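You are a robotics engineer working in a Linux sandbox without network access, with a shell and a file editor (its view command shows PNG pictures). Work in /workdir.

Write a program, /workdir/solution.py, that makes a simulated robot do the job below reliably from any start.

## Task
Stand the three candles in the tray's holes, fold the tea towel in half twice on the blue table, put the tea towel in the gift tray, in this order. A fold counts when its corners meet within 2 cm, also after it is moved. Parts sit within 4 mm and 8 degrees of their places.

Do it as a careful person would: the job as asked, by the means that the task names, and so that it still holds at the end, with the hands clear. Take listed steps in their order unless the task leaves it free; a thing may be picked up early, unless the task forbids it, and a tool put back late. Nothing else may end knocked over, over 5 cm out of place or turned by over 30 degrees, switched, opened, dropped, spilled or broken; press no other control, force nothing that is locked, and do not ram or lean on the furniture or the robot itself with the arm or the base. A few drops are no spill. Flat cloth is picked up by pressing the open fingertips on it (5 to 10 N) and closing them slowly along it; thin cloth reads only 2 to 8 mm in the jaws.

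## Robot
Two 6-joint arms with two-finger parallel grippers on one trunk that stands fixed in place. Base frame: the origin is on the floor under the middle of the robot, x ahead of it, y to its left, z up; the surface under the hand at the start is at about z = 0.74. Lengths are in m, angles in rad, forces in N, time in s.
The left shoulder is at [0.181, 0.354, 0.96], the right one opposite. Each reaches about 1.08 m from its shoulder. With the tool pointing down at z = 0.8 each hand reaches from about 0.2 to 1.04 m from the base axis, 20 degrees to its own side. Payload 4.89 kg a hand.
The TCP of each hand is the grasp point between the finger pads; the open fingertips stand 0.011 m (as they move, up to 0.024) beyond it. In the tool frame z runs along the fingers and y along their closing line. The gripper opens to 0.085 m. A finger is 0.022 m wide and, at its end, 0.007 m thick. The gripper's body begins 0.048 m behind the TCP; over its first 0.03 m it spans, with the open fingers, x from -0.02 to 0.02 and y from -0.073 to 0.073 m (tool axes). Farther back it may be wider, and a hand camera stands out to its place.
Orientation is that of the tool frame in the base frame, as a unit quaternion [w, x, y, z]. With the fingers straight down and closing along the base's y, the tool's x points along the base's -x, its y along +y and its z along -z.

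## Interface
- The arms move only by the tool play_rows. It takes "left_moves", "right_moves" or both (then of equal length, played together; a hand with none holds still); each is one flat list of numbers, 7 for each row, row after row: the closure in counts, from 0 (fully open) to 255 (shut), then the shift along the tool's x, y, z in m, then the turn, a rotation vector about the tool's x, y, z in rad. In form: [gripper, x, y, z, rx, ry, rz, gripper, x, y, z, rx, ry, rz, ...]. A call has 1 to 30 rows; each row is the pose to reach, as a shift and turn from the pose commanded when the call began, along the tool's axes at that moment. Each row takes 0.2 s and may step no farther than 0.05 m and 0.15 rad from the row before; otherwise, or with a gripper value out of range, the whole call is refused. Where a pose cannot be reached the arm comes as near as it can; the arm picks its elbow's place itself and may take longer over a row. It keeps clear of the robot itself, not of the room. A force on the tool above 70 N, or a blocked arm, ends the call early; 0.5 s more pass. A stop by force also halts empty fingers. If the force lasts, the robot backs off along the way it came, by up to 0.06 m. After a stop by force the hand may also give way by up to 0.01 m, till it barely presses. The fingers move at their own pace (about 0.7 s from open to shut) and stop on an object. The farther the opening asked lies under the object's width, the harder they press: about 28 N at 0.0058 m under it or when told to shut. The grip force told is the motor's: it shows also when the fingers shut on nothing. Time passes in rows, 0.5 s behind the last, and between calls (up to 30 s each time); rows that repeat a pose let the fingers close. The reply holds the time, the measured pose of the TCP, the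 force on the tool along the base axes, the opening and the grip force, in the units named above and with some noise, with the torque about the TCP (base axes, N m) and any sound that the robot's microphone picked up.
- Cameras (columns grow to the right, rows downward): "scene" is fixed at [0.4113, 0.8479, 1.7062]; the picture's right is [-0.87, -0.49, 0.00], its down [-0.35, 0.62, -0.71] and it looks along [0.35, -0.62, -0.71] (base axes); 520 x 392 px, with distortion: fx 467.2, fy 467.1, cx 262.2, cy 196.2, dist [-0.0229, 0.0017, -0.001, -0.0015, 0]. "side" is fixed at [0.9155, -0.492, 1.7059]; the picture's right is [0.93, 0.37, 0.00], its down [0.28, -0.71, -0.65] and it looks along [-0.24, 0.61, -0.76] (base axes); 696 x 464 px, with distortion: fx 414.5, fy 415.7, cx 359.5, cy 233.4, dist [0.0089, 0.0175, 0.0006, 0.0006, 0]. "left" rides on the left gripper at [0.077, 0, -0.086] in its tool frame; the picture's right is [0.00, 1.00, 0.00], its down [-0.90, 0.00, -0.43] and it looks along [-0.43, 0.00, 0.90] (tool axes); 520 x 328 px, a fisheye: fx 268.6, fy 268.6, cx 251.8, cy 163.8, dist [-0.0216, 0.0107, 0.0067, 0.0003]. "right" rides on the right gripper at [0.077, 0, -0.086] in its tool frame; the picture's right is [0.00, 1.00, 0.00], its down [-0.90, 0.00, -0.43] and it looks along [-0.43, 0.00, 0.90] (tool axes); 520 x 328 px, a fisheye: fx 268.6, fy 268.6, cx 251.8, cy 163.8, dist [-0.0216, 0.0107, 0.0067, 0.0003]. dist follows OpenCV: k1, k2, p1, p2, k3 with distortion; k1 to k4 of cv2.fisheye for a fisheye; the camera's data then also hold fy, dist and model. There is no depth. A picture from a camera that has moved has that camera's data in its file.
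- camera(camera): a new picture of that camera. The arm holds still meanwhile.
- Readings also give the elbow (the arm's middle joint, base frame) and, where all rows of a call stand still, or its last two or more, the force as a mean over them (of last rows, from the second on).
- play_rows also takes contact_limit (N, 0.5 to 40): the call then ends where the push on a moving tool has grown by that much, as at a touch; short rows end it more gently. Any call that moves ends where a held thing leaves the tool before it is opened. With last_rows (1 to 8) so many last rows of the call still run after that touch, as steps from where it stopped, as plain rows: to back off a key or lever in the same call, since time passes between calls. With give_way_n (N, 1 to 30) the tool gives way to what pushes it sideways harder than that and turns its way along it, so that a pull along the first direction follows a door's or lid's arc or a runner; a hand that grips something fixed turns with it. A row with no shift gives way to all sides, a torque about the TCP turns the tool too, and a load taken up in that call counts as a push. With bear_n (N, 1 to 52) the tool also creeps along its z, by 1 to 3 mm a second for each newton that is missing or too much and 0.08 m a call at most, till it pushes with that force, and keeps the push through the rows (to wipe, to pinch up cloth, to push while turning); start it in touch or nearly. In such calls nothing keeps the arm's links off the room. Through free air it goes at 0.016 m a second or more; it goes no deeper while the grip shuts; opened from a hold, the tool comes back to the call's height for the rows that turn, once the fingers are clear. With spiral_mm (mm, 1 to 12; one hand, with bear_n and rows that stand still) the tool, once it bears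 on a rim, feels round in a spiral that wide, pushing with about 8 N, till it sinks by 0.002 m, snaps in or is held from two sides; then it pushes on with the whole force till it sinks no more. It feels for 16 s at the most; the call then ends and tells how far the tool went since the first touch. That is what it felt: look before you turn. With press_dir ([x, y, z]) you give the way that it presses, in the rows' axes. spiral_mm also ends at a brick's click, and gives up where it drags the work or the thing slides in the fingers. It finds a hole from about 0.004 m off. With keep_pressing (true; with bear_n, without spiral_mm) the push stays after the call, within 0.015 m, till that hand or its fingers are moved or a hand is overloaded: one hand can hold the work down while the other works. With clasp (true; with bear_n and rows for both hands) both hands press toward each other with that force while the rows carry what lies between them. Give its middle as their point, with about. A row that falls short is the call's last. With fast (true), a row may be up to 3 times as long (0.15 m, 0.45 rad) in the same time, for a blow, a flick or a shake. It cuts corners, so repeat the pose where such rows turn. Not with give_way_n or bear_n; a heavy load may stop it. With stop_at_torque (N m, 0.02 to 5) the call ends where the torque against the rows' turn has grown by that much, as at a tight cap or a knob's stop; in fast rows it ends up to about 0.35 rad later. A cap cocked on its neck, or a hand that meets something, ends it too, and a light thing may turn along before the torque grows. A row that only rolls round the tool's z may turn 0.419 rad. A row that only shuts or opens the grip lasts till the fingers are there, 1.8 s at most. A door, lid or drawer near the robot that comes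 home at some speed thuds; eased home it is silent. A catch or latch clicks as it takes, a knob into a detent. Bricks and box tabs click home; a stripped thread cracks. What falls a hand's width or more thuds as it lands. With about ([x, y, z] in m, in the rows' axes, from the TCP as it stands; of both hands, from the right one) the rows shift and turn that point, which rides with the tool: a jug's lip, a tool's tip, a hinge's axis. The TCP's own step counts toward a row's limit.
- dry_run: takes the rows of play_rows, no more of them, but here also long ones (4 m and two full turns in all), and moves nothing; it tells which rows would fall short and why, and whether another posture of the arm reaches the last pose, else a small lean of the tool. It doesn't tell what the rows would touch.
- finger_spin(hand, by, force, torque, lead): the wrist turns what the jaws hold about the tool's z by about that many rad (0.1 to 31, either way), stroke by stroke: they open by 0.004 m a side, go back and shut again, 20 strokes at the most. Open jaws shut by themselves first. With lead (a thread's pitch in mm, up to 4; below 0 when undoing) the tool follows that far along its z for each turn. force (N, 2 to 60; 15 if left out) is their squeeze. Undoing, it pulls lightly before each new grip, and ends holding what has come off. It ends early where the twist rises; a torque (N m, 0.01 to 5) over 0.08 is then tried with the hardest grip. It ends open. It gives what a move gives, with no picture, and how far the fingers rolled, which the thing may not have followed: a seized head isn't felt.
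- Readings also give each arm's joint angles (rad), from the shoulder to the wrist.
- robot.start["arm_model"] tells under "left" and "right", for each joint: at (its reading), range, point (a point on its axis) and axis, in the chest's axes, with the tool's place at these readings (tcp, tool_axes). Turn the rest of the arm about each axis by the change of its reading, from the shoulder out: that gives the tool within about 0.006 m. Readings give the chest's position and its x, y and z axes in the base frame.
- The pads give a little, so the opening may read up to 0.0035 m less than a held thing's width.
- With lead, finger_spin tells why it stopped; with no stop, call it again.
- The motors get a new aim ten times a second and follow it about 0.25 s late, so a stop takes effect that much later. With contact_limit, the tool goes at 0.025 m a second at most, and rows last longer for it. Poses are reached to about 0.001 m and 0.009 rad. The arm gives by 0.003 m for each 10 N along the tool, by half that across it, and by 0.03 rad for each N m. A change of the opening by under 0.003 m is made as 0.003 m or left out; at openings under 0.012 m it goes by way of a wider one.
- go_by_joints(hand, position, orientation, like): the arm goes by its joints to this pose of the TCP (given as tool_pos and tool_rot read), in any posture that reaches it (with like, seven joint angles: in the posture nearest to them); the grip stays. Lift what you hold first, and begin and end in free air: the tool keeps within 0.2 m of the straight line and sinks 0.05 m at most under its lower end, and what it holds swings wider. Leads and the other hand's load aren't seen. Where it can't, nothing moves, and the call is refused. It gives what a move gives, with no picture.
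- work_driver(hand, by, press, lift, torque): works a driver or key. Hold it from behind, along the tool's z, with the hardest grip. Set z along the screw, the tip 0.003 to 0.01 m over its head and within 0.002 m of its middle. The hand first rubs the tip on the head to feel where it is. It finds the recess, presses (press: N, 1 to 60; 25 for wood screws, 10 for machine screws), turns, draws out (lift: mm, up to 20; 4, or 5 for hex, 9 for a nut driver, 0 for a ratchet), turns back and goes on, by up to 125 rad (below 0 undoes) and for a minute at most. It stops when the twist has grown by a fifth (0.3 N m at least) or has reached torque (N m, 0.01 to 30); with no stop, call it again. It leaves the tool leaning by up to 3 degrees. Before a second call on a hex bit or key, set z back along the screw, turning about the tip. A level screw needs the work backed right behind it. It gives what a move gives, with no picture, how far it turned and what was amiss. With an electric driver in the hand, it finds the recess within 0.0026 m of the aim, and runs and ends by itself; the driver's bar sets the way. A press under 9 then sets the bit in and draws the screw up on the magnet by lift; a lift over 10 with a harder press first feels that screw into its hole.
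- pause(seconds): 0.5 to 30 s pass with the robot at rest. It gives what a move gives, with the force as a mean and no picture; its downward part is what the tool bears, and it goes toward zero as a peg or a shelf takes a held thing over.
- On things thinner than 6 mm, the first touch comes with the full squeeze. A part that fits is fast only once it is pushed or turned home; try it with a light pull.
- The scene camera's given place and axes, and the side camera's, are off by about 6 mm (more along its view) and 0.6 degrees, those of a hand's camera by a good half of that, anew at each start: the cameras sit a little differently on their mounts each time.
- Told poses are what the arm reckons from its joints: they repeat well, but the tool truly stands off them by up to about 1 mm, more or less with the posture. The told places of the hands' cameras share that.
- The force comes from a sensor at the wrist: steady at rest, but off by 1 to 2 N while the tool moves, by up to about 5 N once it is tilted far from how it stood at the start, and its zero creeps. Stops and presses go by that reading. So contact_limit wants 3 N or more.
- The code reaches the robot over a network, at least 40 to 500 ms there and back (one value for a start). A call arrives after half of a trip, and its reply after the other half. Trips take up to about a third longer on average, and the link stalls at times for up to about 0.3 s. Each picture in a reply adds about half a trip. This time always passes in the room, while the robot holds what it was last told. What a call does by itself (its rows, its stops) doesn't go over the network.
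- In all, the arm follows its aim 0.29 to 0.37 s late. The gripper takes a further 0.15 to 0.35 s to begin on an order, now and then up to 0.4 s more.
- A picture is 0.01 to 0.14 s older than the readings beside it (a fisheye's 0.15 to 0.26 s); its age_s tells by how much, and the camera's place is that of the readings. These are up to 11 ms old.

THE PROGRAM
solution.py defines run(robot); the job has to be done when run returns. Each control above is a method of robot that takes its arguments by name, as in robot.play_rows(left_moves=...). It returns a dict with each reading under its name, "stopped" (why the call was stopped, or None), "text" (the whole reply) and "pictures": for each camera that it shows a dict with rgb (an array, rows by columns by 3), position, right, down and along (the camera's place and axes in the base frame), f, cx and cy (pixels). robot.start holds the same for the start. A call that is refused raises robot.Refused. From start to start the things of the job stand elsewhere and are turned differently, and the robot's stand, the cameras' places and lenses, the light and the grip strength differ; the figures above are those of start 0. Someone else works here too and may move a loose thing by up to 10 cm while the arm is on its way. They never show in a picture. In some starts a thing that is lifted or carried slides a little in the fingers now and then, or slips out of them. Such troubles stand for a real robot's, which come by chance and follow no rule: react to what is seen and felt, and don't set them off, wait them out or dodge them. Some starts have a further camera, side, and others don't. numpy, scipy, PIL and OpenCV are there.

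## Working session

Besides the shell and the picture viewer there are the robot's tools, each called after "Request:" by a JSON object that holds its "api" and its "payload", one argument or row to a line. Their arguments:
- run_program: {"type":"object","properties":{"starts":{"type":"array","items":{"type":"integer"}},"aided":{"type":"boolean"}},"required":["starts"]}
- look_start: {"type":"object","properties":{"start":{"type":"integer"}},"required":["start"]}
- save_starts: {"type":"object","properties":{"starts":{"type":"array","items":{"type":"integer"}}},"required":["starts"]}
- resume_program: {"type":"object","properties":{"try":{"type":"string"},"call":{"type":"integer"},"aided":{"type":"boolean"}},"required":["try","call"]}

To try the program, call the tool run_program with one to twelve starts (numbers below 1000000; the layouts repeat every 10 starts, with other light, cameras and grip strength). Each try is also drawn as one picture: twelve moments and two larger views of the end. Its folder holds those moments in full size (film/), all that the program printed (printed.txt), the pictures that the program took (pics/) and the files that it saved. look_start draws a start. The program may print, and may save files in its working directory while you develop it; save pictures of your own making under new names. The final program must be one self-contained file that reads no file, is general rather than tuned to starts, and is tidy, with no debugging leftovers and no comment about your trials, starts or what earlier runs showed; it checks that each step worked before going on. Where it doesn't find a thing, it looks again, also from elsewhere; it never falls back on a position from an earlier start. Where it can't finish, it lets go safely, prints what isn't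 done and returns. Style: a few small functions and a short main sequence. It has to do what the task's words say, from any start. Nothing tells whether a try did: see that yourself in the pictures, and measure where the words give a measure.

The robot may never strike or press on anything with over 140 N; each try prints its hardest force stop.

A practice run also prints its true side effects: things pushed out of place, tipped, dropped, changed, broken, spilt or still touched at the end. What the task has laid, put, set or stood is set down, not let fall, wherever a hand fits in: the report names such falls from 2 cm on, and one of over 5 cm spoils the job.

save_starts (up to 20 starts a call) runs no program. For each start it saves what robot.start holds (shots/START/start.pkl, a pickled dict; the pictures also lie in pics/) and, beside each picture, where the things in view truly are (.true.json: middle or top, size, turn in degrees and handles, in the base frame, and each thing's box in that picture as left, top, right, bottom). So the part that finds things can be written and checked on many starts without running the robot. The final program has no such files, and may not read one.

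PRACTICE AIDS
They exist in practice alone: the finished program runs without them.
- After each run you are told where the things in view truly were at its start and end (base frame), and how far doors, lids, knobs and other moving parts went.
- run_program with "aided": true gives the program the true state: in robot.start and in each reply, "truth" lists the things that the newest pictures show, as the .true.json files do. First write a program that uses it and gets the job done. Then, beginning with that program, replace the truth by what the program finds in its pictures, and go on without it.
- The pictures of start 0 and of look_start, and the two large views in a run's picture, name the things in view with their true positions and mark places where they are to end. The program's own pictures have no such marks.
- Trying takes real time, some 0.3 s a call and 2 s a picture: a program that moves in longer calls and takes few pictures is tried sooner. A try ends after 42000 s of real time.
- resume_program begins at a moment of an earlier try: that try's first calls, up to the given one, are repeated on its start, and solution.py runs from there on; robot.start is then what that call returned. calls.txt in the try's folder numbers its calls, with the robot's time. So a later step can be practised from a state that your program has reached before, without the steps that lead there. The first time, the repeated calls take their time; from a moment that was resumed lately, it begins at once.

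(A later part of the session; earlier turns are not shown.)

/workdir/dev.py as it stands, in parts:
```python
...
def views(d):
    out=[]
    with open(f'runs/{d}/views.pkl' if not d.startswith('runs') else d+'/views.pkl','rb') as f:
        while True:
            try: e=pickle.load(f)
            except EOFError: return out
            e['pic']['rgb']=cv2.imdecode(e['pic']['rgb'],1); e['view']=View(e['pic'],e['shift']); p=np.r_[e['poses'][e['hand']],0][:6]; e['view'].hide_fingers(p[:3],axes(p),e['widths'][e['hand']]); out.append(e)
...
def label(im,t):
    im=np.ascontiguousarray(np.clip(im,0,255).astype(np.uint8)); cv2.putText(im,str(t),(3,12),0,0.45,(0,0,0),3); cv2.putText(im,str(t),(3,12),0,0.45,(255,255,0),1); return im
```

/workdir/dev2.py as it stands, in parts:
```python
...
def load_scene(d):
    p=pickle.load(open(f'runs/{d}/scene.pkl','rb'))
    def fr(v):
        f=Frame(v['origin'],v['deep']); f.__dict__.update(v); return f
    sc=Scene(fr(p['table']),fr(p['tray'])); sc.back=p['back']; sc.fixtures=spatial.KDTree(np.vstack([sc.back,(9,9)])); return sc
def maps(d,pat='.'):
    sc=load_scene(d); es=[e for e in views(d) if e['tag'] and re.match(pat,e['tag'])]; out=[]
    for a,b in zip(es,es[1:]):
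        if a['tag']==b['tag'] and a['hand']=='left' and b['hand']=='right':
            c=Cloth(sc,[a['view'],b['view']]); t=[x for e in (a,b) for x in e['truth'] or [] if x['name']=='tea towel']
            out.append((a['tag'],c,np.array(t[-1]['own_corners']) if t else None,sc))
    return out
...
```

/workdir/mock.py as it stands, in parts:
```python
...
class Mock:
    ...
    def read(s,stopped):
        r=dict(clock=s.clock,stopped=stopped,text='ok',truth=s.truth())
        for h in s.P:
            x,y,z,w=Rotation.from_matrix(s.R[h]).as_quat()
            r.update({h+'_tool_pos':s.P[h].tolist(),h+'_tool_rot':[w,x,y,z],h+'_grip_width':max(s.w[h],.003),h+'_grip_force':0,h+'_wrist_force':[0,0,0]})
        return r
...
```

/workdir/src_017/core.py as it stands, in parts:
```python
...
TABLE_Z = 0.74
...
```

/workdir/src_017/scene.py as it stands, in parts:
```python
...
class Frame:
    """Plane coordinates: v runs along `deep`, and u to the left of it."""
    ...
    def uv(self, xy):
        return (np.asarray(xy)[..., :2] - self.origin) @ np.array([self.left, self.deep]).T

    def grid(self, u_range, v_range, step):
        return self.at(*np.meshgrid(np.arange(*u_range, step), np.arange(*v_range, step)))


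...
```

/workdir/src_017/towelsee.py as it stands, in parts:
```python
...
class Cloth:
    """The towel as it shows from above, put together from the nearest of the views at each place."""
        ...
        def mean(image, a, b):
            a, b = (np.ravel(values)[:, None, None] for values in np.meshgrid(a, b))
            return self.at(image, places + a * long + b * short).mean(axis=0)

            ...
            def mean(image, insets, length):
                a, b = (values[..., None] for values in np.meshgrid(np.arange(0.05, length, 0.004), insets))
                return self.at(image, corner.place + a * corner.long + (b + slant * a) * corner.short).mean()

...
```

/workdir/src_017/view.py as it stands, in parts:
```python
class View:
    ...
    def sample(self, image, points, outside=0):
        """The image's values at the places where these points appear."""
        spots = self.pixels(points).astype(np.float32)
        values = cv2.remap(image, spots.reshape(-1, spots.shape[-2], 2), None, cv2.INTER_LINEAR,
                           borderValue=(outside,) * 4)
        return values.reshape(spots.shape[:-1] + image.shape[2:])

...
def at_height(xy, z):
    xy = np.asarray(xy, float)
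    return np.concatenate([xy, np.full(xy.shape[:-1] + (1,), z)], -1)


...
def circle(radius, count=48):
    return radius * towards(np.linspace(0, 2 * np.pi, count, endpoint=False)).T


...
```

View /workdir/pics/m.png

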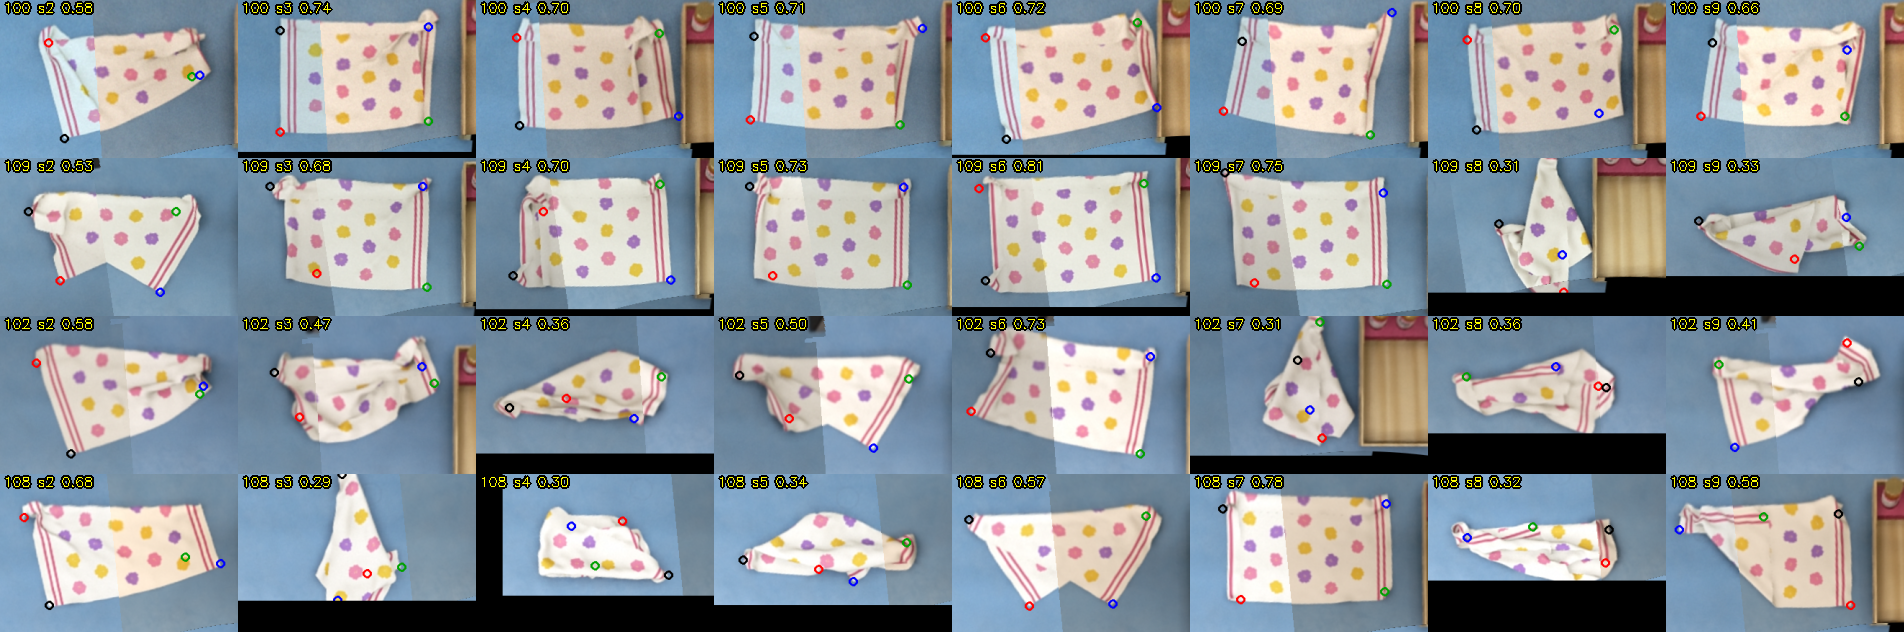

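```bash
cd /workdir && cat > t25.py <<'EOF'
exec(open('dev2.py').read())
ims=[]
def crop(c,tc,txt):
    im=np.ascontiguousarray(np.clip(c.rgb,0,255).astype(np.uint8))
    if tc is not None:
        for k,p in enumerate(tc):
            q=np.unravel_index(np.linalg.norm(c.grid-p[:2],axis=-1).argmin(),c.mask.shape); cv2.circle(im,(int(q[1]),int(q[0])),4,[(255,0,0),(0,160,0),(0,0,255),(0,0,0)][k],1)
    r,q=np.argwhere(c.mask).mean(axis=0).astype(int); im=np.pad(im,((200,200),(200,200),(0,0)))
    return label(im[r+200-100:r+200+100,q+200-150:q+200+150][::-1,::-1],txt)
for d in sys.argv[1:]:
    M=maps(d,'flat|strip')
    for a,b in zip(M,M[1:]):
        if a[0]=='flat' and b[0]=='strip':
            tc=b[2]; ims+=[crop(a[1],a[2],d[:3]+' '+d[9:]),crop(b[1],b[2],f"{1000*np.linalg.norm(tc[0]-tc[3]):.0f} {1000*np.linalg.norm(tc[1]-tc[2]):.0f}")]
grid(ims,6)
EOF
python3 t25.py 017_start{101,104,105,106,107,110} 013_start{74,75,76,78,79,80,82,90}; grep -h -A7 " ends " runs/017_start{104,107,110}/log.txt runs/013_start{76,79}/log.txt| grep -E "pinched|fold1|taut|laid |hung1|pinch1" | cut -c1-230
```

```text
#132 [1852s clk 284.9] pinched 0.055 l:[ 0.95   0.277  0.765 -1.54   0.     0.003] w=0.0028 F=[-1.2  0.6  8.5] r:[ 0.964 -0.18   0.768  1.594  0.506 -0.006] w=0.0080 F=[-0.4  0.2  7.3]
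#132 [1853s clk 284.9] fold1 [0.09 0.2 ] 0 room 0.016 reach 0.007 apart 0.24 edge True
#134 [1899s clk 290.1] taut 0.472 True l:[ 0.738  0.301  0.993 -1.572  0.004 -0.004] w=0.0028 F=[-0.3 -0.9  0.5] r:[ 0.738 -0.17   0.992  1.571 -0.007  0.007] w=0.0024 F=[-0.1  1.6  0.2]
#135 [1934s clk 293.8] laid l:[ 0.881  0.3    0.769 -1.572 -0.006 -0.003] w=0.0028 F=[-1.5 -0.2  0.3] r:[ 0.882 -0.168  0.773  1.574  0.007 -0.004] w=0.0024 F=[-1.9  0.4  6.3]
#152 [2943s clk 381.6] pinched 0.055 l:[ 0.911  0.242  0.767 -1.596  0.004  0.007] w=0.0083 F=[-1.4  0.2 10.8] r:[ 0.898 -0.181  0.766  1.545  0.    -0.003] w=0.0029 F=[-1.4 -0.5  9.1]
#152 [2944s clk 381.6] fold1 [0.12 0.22] 0 room 0.036 reach 0.046 apart 0.22 edge True
#154 [3006s clk 386.8] taut 0.469 True l:[ 0.709  0.274  0.992 -1.571  0.    -0.008] w=0.0026 F=[ 0.5 -0.8  0.2] r:[ 0.709 -0.194  0.992  1.568 -0.     0.003] w=0.0029 F=[-0.5  0.9 -0.3]
#155 [3051s clk 390.6] laid l:[ 0.851  0.272  0.774 -1.572 -0.001 -0.001] w=0.0045 F=[-2.3 -0.2 10.5] r:[ 0.848 -0.192  0.769  1.568 -0.003  0.006] w=0.0029 F=[-0.2 -0.4  0.9]
#116 [1775s clk 267.3] pinched 0.055 l:[ 0.904  0.434  0.769  1.574  0.001 -0.004] w=0.0060 F=[ 0.9 -0.5 11.7] r:[ 0.905 -0.022  0.767  1.571  0.196 -0.009] w=0.0027 F=[1.7 0.1 7.5]
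#116 [1775s clk 267.3] fold1 [0.09 0.06] 180 room 0.025 reach 0.066 apart 0.23 edge False
#118 [1834s clk 272.8] taut 0.474 True l:[ 0.832  0.452  0.987  1.572 -0.007  0.004] w=0.0033 F=[ 0.  -2.3 -0.1] r:[ 0.832 -0.023  0.992  1.576  0.028 -0.045] w=0.0027 F=[ 0.8  1.6 -1. ]
#119 [1873s clk 276.4] laid l:[ 0.689  0.451  0.771  1.571  0.001 -0.001] w=0.0033 F=[ 2.6 -1.7  4.4] r:[ 0.689 -0.02   0.77   1.564 -0.     0.003] w=0.0027 F=[0.5 2.2 0. ]
#185 [3598s clk 458.1] pinched 0.055 l:[ 0.864  0.441  0.766  1.568 -0.007  0.004] w=0.0033 F=[ 0.4 -1.6  9.2] r:[ 0.863 -0.021  0.766  1.568  0.006  0.   ] w=0.0033 F=[-0.1  1.7  8.6]
#185 [3599s clk 458.1] fold1 [0.09 0.06] 180 room 0.025 reach 0.066 apart 0.24 edge False
#187 [3648s clk 462.2] taut 0.469 True l:[0.832 0.449 0.992 1.568 0.    0.   ] w=0.0033 F=[ 0.5 -1.7  0.2] r:[ 0.831 -0.02   0.992  1.576  0.02  -0.042] w=0.0024 F=[-0.1  1.2 -1.4]
#188 [3692s clk 465.8] laid l:[ 0.69   0.447  0.769  1.576  0.006 -0.003] w=0.0033 F=[ 1.  -1.4  1. ] r:[ 0.692 -0.017  0.772  1.574  0.001 -0.013] w=0.0024 F=[3.3 0.9 6.8]
#108 [1792s clk 253.8] pinched 0.055 l:[ 0.889  0.188  0.765 -1.629 -0.002  0.007] w=0.0024 F=[-0.9  0.1  7.9] r:[ 0.863 -0.242  0.765  1.514  0.    -0.003] w=0.0024 F=[-0.2 -0.1  9.6]
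#109 [1796s clk 253.8] == pinch1: [[250, 25, 0], [-242, 25, 1], [-239, 282, 0], [207, 232, 2]] open 0.75 top 0.778 pairs [212, 257, 449, 492, 494, 553]
#109 [1796s clk 253.8] fold1 [0.11 0.2 ] 0 room 0.033 reach 0.131 apart 0.22 edge True
#111 [1863s clk 259.5] taut 0.474 True l:[ 0.656  0.227  0.976 -1.571 -0.003 -0.003] w=0.0024 F=[-0.5 -2.4 -0.3] r:[ 0.655 -0.247  0.976  1.565  0.004 -0.001] w=0.0024 F=[ 0.4  2.1 -0.3]
#112 [1867s clk 259.5] == hung1: [[248, -137, 57], [-240, -133, 54], [-248, -116, 54], [234, -108, 60]] open 0.07 top 0.969 pairs [19, 32, 475, 482, 488, 496]
#113 [1913s clk 263.8] laid l:[ 0.78   0.225  0.769 -1.571 -0.003 -0.006] w=0.0024 F=[-0.6 -0.6  1.1] r:[ 0.78  -0.245  0.768  1.574 -0.001  0.007] w=0.0024 F=[-0.2  0.7  2.4]
#107 [1742s clk 255.2] pinched 0.055 l:[ 0.878  0.359  0.766 -1.526 -0.001  0.004] w=0.0027 F=[-1.7  0.2  8. ] r:[ 0.896 -0.076  0.766  1.619  0.001 -0.004] w=0.0033 F=[-1.4 -0.3  9.5]
#108 [1747s clk 255.2] == pinch1: [[233, 233, 28], [-227, 241, 2], [-246, 22, 0], [246, 26, 6]] open 0.72 top 0.783 pairs [208, 220, 461, 492, 520, 524]
#108 [1747s clk 255.2] fold1 [0.11 0.2 ] 0 room 0.033 reach 0.020 apart 0.22 edge True
#110 [1815s clk 261.0] taut 0.475 True l:[ 0.655  0.423  0.976 -1.572  0.006 -0.003] w=0.0024 F=[-0.3 -1.4 -0.5] r:[ 0.656 -0.052  0.976  1.572  0.     0.003] w=0.0027 F=[-0.3  1.1  0.1]
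#111 [1819s clk 261.0] == hung1: [[241, -111, 55], [-236, -106, 64], [-244, -130, 52], [241, -125, 55]] open 0.07 top 0.968 pairs [14, 28, 477, 477, 485, 485]
#112 [1871s clk 265.4] laid l:[ 0.78   0.421  0.768 -1.574 -0.004 -0.007] w=0.0024 F=[-0.2  0.1  0.7] r:[ 0.779 -0.051  0.768  1.572 -0.001  0.004] w=0.0027 F=[-0.5  0.7  1.1]
```

View /workdir/pics/m.png

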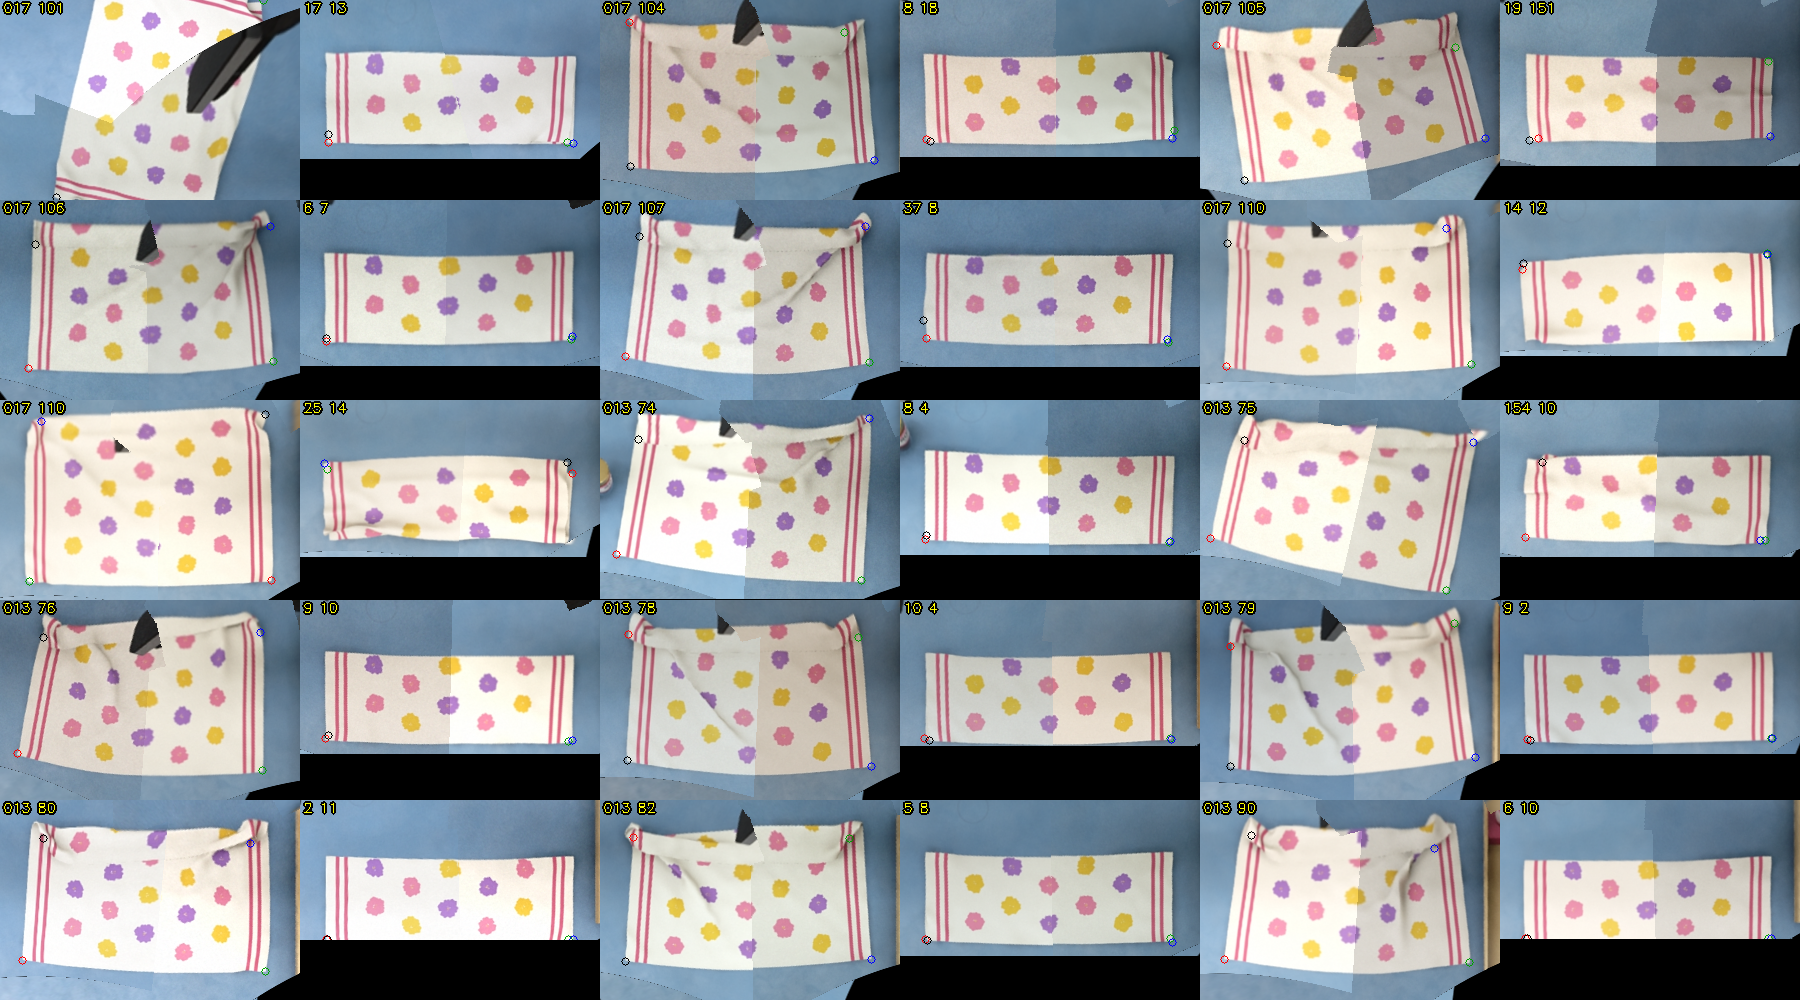

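```bash
cd /workdir && cat > t26.py <<'EOF'
exec(open('dev2.py').read())
ims=[]; cols=6
for d in sys.argv[1:]:
    sc=load_scene(d); row=[]
    es=[e for e in views(d) if e['tag'] in('packet','tray')][:cols]
    for e in es:
        v=e['view']; c=Cloth(sc,[v]); m=c.points.mean(0) if len(c.points) else v.position[:2]
        f=Frame(m,sc.table.deep); g=at_height(f.grid((-0.13,0.13),(-0.15,0.16),0.001),TABLE_Z+0.005)
        im=np.ascontiguousarray(np.clip(v.sample(v.rgb,g),0,255).astype(np.uint8))
        gray=im.astype(float)
        t=[x for x in e['truth'] or [] if x['name']=='tea towel']
        txt=d[9:]
        if t:
            tc=np.array(t[0]['own_corners']); txt+=' %.0f'%(1000*np.linalg.norm(tc[:,None]-tc,axis=-1).max())
            for k,p in enumerate(tc):
                u,w=f.uv(p); cv2.circle(im,(int((u+0.13)*1000),int((w+0.15)*1000)),4,[(255,0,0),(0,160,0),(0,0,255),(0,0,0)][k],1)
        row.append(label(im[::-1,::-1],txt))
    ims+=row+[row[0]*0]*(cols-len(row))
grid(ims,cols)
EOF
python3 t26.py 017_start{101,104,106,107}; grep -E "scooped|down |laid|lifted|clasp|ridge|== packet" runs/017_start106/log.txt | tail -52 | head -36 | cut -c1-200
```

```text
#162 [3209s clk 419.7] lifted l:[ 0.742  0.181  1.14  -0.004 -0.006 -0.006] w=0.0021 F=[-0.2  0.5  0.2] r:[ 0.739 -0.201  1.139  0.008  0.     0.006] w=0.0024 F=[ 0.4  0.2 -0.2]
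#164 [3296s clk 428.2] laid l:[ 0.959  0.231  0.768  0.004  0.05  -0.012] w=0.0021 F=[ 0.2 -0.1  0.8] r:[ 0.96  -0.212  0.769  0.004  0.05   0.012] w=0.0024 F=[-0.5  0.4  2.3]
#178 [3517s clk 459.7] lifted l:[ 0.659  0.187  0.993 -1.568 -0.001 -0.004] w=0.0027 F=[0.3 0.4 0. ] r:[ 0.658 -0.246  0.992  1.574 -0.001  0.01 ] w=0.0024 F=[ 0.9  0.1 -0.3]
#180 [3584s clk 465.6] laid l:[ 0.8    0.204  0.768 -1.576  0.003 -0.006] w=0.0027 F=[-0.6 -0.5  0.9] r:[ 0.802 -0.266  0.77   1.568  0.    -0.003] w=0.0024 F=[0.4 0.6 1.5]
#193 [3725s clk 486.4] == ridge: [[236, 18, 3], [-237, 23, 0], [-238, 29, 0], [236, 24, 2]] open 0.48 top 0.768 pairs [6, 6, 473, 473, 474, 474]
#195 [3752s clk 490.6] clasped 0.04 r:[ 0.728 -0.031  0.774  0.004 -0.004  0.002] w=0.0036 F=[0.3 0.2 0.1]
#196 [3756s clk 490.6] == clasp: [[236, 18, 3], [-231, 22, 0], [-233, 28, 0], [236, 24, 2]] open 0.47 top 0.772 pairs [6, 6, 467, 467, 469, 469]
#197 [3806s clk 494.9] lifted r:[ 0.521 -0.208  1.033  1.568  0.001  0.001] w=0.0033 F=[ 0.2  0.2 -0.4]
#199 [3905s clk 503.8] laid r:[ 0.835 -0.207  0.779  1.574  0.001  0.001] w=0.0036 F=[0.3 0.6 4.1]
#203 [3938s clk 510.0] == packet: [[-80, -250, 4], [-68, -247, 0], [-63, -251, 1], [-65, -255, 7]] open 0.26 top 0.767 pairs [7, 7, 11, 13, 16, 17]
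#205 [3961s clk 516.1] down -0.0005 reach 0.098 r:[ 0.846 -0.21   0.762  1.603 -0.     0.061] w=0.0525 F=[0.5 0.3 1.3]
#206 [4004s clk 519.3] scooped r:[ 0.817 -0.211  0.775  1.616  0.003 -0.13 ] w=0.0051 F=[-1.1  0.6 13.9]
#207 [4009s clk 519.3] == scooped: [[-81, -246, 3], [-68, -243, 0], [-64, -248, 1], [-66, -252, 7]] open 0.23 top 0.776 pairs [6, 7, 12, 14, 17, 17]
#208 [4061s clk 523.6] lifted r:[ 0.523 -0.205  1.028  1.572 -0.003  0.008] w=0.0048 F=[ 0.4  0.2 -0.2]
#210 [4171s clk 533.4] laid r:[ 0.834 -0.207  0.779  1.574 -0.004  0.001] w=0.0048 F=[-0.2  0.1  2.9]
#214 [4209s clk 539.6] == packet: [[-89, -243, 7], [-78, -250, 1], [-82, -243, 1], [-80, -246, 7]] open 0.26 top 0.756 pairs [7, 7, 8, 9, 9, 14]
#216 [4228s clk 545.5] down -0.0004 reach 0.088 r:[ 0.857 -0.21   0.762  1.566 -0.003  0.062] w=0.0525 F=[ 0.3 -0.3  1.3]
#217 [4278s clk 549.3] scooped r:[ 0.826 -0.21   0.769  1.576  0.004 -0.123] w=0.0036 F=[0.7 0.7 3.6]
#218 [4282s clk 549.3] == scooped: [[-89, -242, 8], [-78, -248, 1], [-82, -242, 1], [-81, -244, 7]] open 0.23 top 0.786 pairs [6, 7, 8, 8, 10, 14]
#219 [4319s clk 552.9] lifted r:[ 0.52  -0.21   1.032  1.578  0.001 -0.004] w=0.0036 F=[ 0.2  0.6 -0.3]
#221 [4415s clk 562.0] laid r:[ 0.833 -0.208  0.777  1.579  0.004 -0.001] w=0.0036 F=[ 0.1 -0.1  0.1]
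#225 [4451s clk 568.3] == packet: [[-86, -234, 6], [-62, -256, 2], [-96, -229, 0], [-82, -235, 5]] open 0.26 top 0.775 pairs [4, 12, 16, 29, 33, 43]
#227 [4472s clk 574.7] down -0.0005 reach 0.099 r:[ 0.844 -0.204  0.762  1.613  0.001  0.054] w=0.0525 F=[ 0.3 -0.1  1.6]
#228 [4516s clk 577.8] scooped r:[ 0.814 -0.207  0.769  1.602  0.001 -0.122] w=0.0063 F=[1.6 0.  4.4]
#229 [4520s clk 577.8] == scooped: [[-88, -228, 6], [-64, -250, 1], [-97, -223, 0], [-83, -229, 5]] open 0.23 top 0.775 pairs [5, 12, 16, 29, 33, 43]
#230 [4572s clk 582.1] lifted r:[ 0.521 -0.207  1.031  1.568 -0.001  0.007] w=0.0060 F=[ 0.5  0.2 -0.4]
#232 [4680s clk 592.1] laid r:[ 0.834 -0.208  0.777  1.562  0.004  0.001] w=0.0060 F=[-0.4  0.4 -0.1]
#236 [4716s clk 598.2] == packet: [[-99, -217, 1], [-60, -264, 7], [-77, -216, 1], [-95, -218, 2]] open 0.25 top 0.77 pairs [4, 18, 22, 52, 58, 61]
#238 [4739s clk 604.1] down -0.0003 reach 0.092 r:[ 0.851 -0.206  0.762  1.552  0.001  0.061] w=0.0519 F=[-0.1  0.1  1.3]
#239 [4781s clk 607.2] scooped r:[ 0.822 -0.206  0.77   1.548  0.004 -0.127] w=0.0051 F=[1.7 0.3 3.5]
#240 [4784s clk 607.2] == scooped: [[-102, -214, 2], [-62, -261, 7], [-79, -214, 0], [-97, -215, 2]] open 0.23 top 0.781 pairs [5, 18, 23, 51, 58, 62]
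#241 [4827s clk 610.9] lifted r:[ 0.521 -0.207  1.032  1.569 -0.003  0.006] w=0.0048 F=[ 0.7  0.2 -0.5]
#243 [4957s clk 619.9] laid r:[ 0.834 -0.207  0.778  1.569  0.007  0.001] w=0.0048 F=[-0.1  0.4  0.1]
#249 [4998s clk 628.5] == packet: [[-109, -209, 4], [-55, -268, 7], [-95, -209, 0], [-106, -211, 4]] open 0.25 top 0.77 pairs [4, 12, 15, 71, 76, 80]
#251 [5018s clk 634.6] down -0.0001 reach 0.089 r:[ 0.855 -0.204  0.762  1.533  0.003  0.058] w=0.0525 F=[0.1 0.5 1.1]
#252 [5057s clk 637.7] scooped r:[ 0.824 -0.203  0.769  1.533 -0.003 -0.119] w=0.0045 F=[1.4 0.4 4.2]
```

View /workdir/pics/m.png

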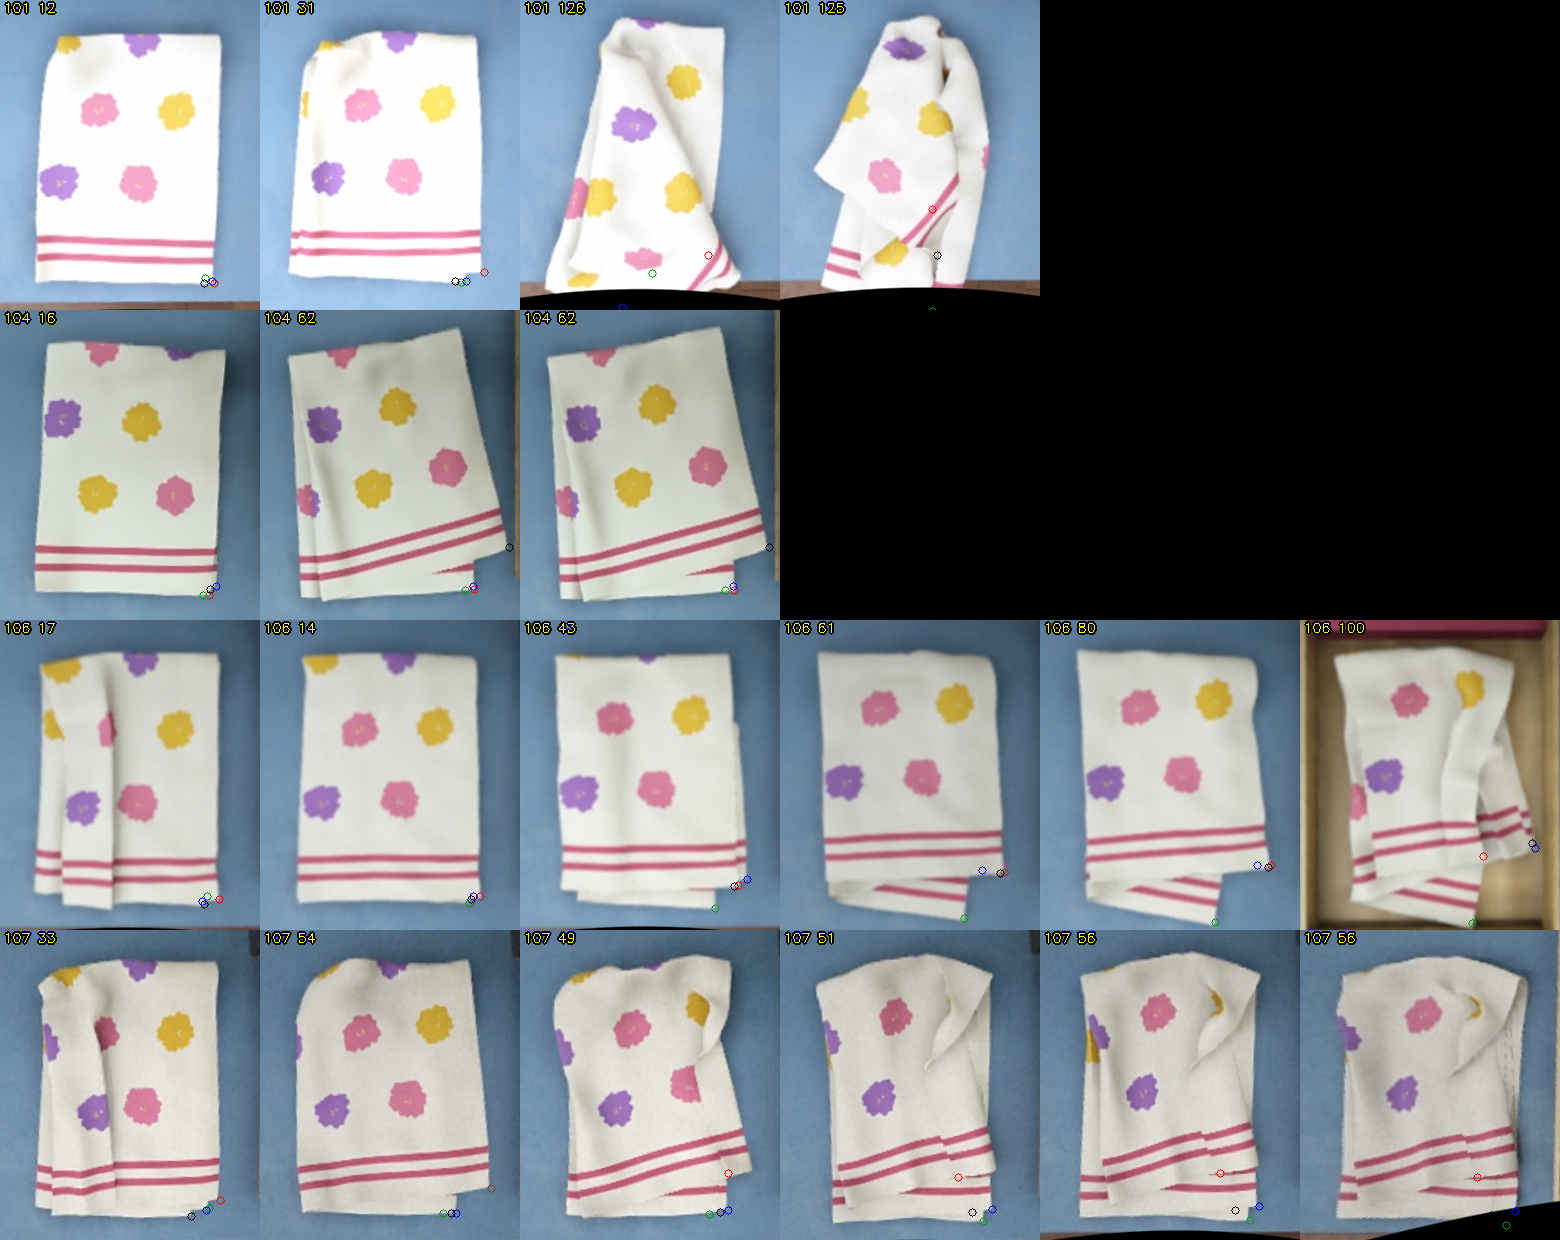

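```bash
cd /workdir && cat > t27.py <<'EOF'
exec(open('dev2.py').read())
ims=[]
for d in ['016_start76']+[f'017_start{s}' for s in (101,104,106,107,105)]:
    es=[e for e in views(d) if e['tag'] in('scooped','clasp')][:4]
    row=[label(cv2.resize(e['view'].rgb[130:328,130:390],None,fx=1.7,fy=1.7,interpolation=cv2.INTER_CUBIC),f"{d[9:]} {e['tag']} {e['widths']['right']:.4f}") for e in es]
    ims+=row+[row[0]*0]*(4-len(row))
grid(ims[:20],4)
EOF
python3 t27.py; grep -hE "\] (scooped|down )" runs/017_start{101,104,107,105}/log.txt | cut -c1-150
```

```text
#216 [4188s clk 568.8] down -0.0006 reach 0.261 r:[ 0.714 -0.474  0.762  0.791  0.     0.063] w=0.0523 F=[ 0.1 -0.2  1.1]
#217 [4227s clk 572.0] scooped r:[ 0.694 -0.452  0.771  0.795 -0.003 -0.127] w=0.0051 F=[ 0.8 -1.2  6.8]
#227 [4400s clk 597.0] down -0.0004 reach 0.251 r:[ 0.722 -0.476  0.762  0.839 -0.005  0.063] w=0.0523 F=[-0.3  0.1  1.6]
#228 [4443s clk 600.3] scooped r:[ 0.699 -0.456  0.769  0.842  0.005 -0.121] w=0.0125 F=[ 1.3 -0.6  2.9]
#237 [4574s clk 621.2] down 0.0026 reach 0.296 r:[ 0.68  -0.426  0.765  1.408 -0.002  0.062] w=0.0519 F=[-0.4 -0.4  1.6]
#238 [4607s clk 624.4] scooped r:[ 0.648 -0.421  0.772  1.412  0.001 -0.122] w=0.0031 F=[ 1.  -0.2  2.6]
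#159 [2262s clk 338.2] down 0.0002 reach 0.012 r:[ 0.948 -0.124  0.765  1.476  0.398  0.058] w=0.0524 F=[-0.6  0.2  1.1]
#160 [2307s clk 341.9] scooped r:[ 0.918 -0.12   0.772  1.471  0.404 -0.12 ] w=0.0036 F=[-0.2  0.3  1.7]
#170 [2534s clk 366.4] down 0.0013 reach -0.016 r:[ 0.937 -0.123  0.766  1.713  0.553  0.06 ] w=0.0524 F=[-0.6 -0.2  0.7]
#171 [2550s clk 367.9] scooped r:[ 0.94  -0.122  0.766  1.71   0.551  0.056] w=0.0424 F=[ 0.1 -0.3  2.3]
#179 [3460s clk 439.1] down -0.0001 reach 0.028 r:[ 0.902 -0.156  0.762  1.609  0.005  0.064] w=0.0525 F=[-0.1 -0.2  1.6]
#180 [3500s clk 442.2] scooped r:[ 0.872 -0.156  0.769  1.612 -0.004 -0.123] w=0.0035 F=[0.8 0.2 2.7]
#190 [3704s clk 465.9] down -0.0001 reach 0.027 r:[ 0.904 -0.155  0.762  1.553  0.004  0.064] w=0.0525 F=[-0.5  0.2  1.3]
#191 [3745s clk 469.0] scooped r:[ 0.873 -0.154  0.769  1.554 -0.003 -0.126] w=0.0032 F=[ 1.  -0.2  2.2]
#201 [3961s clk 492.8] down -0.0002 reach 0.020 r:[ 0.904 -0.136  0.762  1.702 -0.     0.064] w=0.0525 F=[0.4 0.1 1. ]
#202 [3997s clk 495.9] scooped r:[ 0.874 -0.14   0.769  1.702 -0.004 -0.123] w=0.0032 F=[1.2 0.  2. ]
#212 [4203s clk 519.7] down 0.0002 reach 0.028 r:[ 0.901 -0.149  0.763  1.673  0.006  0.065] w=0.0518 F=[-0.9  0.4  0.1]
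#213 [4240s clk 522.8] scooped r:[ 0.871 -0.152  0.772  1.67  -0.001 -0.133] w=0.0029 F=[0.6 1.5 5.9]
#225 [4425s clk 549.2] down -0.0001 reach 0.034 r:[ 0.894 -0.15   0.762  1.612 -0.     0.061] w=0.0525 F=[-0.3 -0.2 -0.2]
#226 [4471s clk 552.3] scooped r:[ 0.864 -0.151  0.77   1.612  0.    -0.127] w=0.0077 F=[ 0.8 -0.6  2.2]
#160 [2479s clk 351.4] down 0.0021 reach 0.073 r:[ 0.838 -0.105  0.765  1.591  0.001  0.062] w=0.0525 F=[-0.9 -0.5  1.1]
#161 [2526s clk 354.5] scooped r:[ 0.807 -0.106  0.771  1.591 -0.001 -0.124] w=0.0038 F=[ 1.4 -0.6  2.9]
#170 [2709s clk 373.3] down 0.0019 reach 0.062 r:[ 0.854 -0.118  0.764  1.571 -0.001  0.061] w=0.0525 F=[ 0.4 -0.4  1.7]
#171 [2750s clk 376.4] scooped r:[ 0.824 -0.118  0.772  1.575 -0.002 -0.129] w=0.0077 F=[ 2.4 -0.8  3.7]
#181 [3035s clk 400.4] down 0.0019 reach 0.059 r:[ 0.854 -0.107  0.764  1.54  -0.001  0.065] w=0.0525 F=[ 0.4 -0.2  1.7]
#182 [3083s clk 403.4] scooped r:[ 0.823 -0.106  0.771  1.541  0.003 -0.123] w=0.0056 F=[ 1.4 -1.5  2.1]
#191 [3232s clk 422.0] down 0.0016 reach 0.070 r:[ 0.84  -0.105  0.764  1.579  0.002  0.064] w=0.0522 F=[ 0.4 -1.4  2.4]
#192 [3270s clk 425.1] scooped r:[ 0.812 -0.105  0.773  1.578 -0.003 -0.13 ] w=0.0063 F=[ 2.2 -0.6  5.3]
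#203 [3431s clk 447.9] down 0.0015 reach 0.064 r:[ 0.848 -0.109  0.764  1.634 -0.001  0.068] w=0.0522 F=[-0.4 -0.8  2.5]
#204 [3473s clk 451.0] scooped r:[ 0.819 -0.111  0.771  1.637  0.001 -0.13 ] w=0.0032 F=[ 1.9 -1.6  3.6]
```

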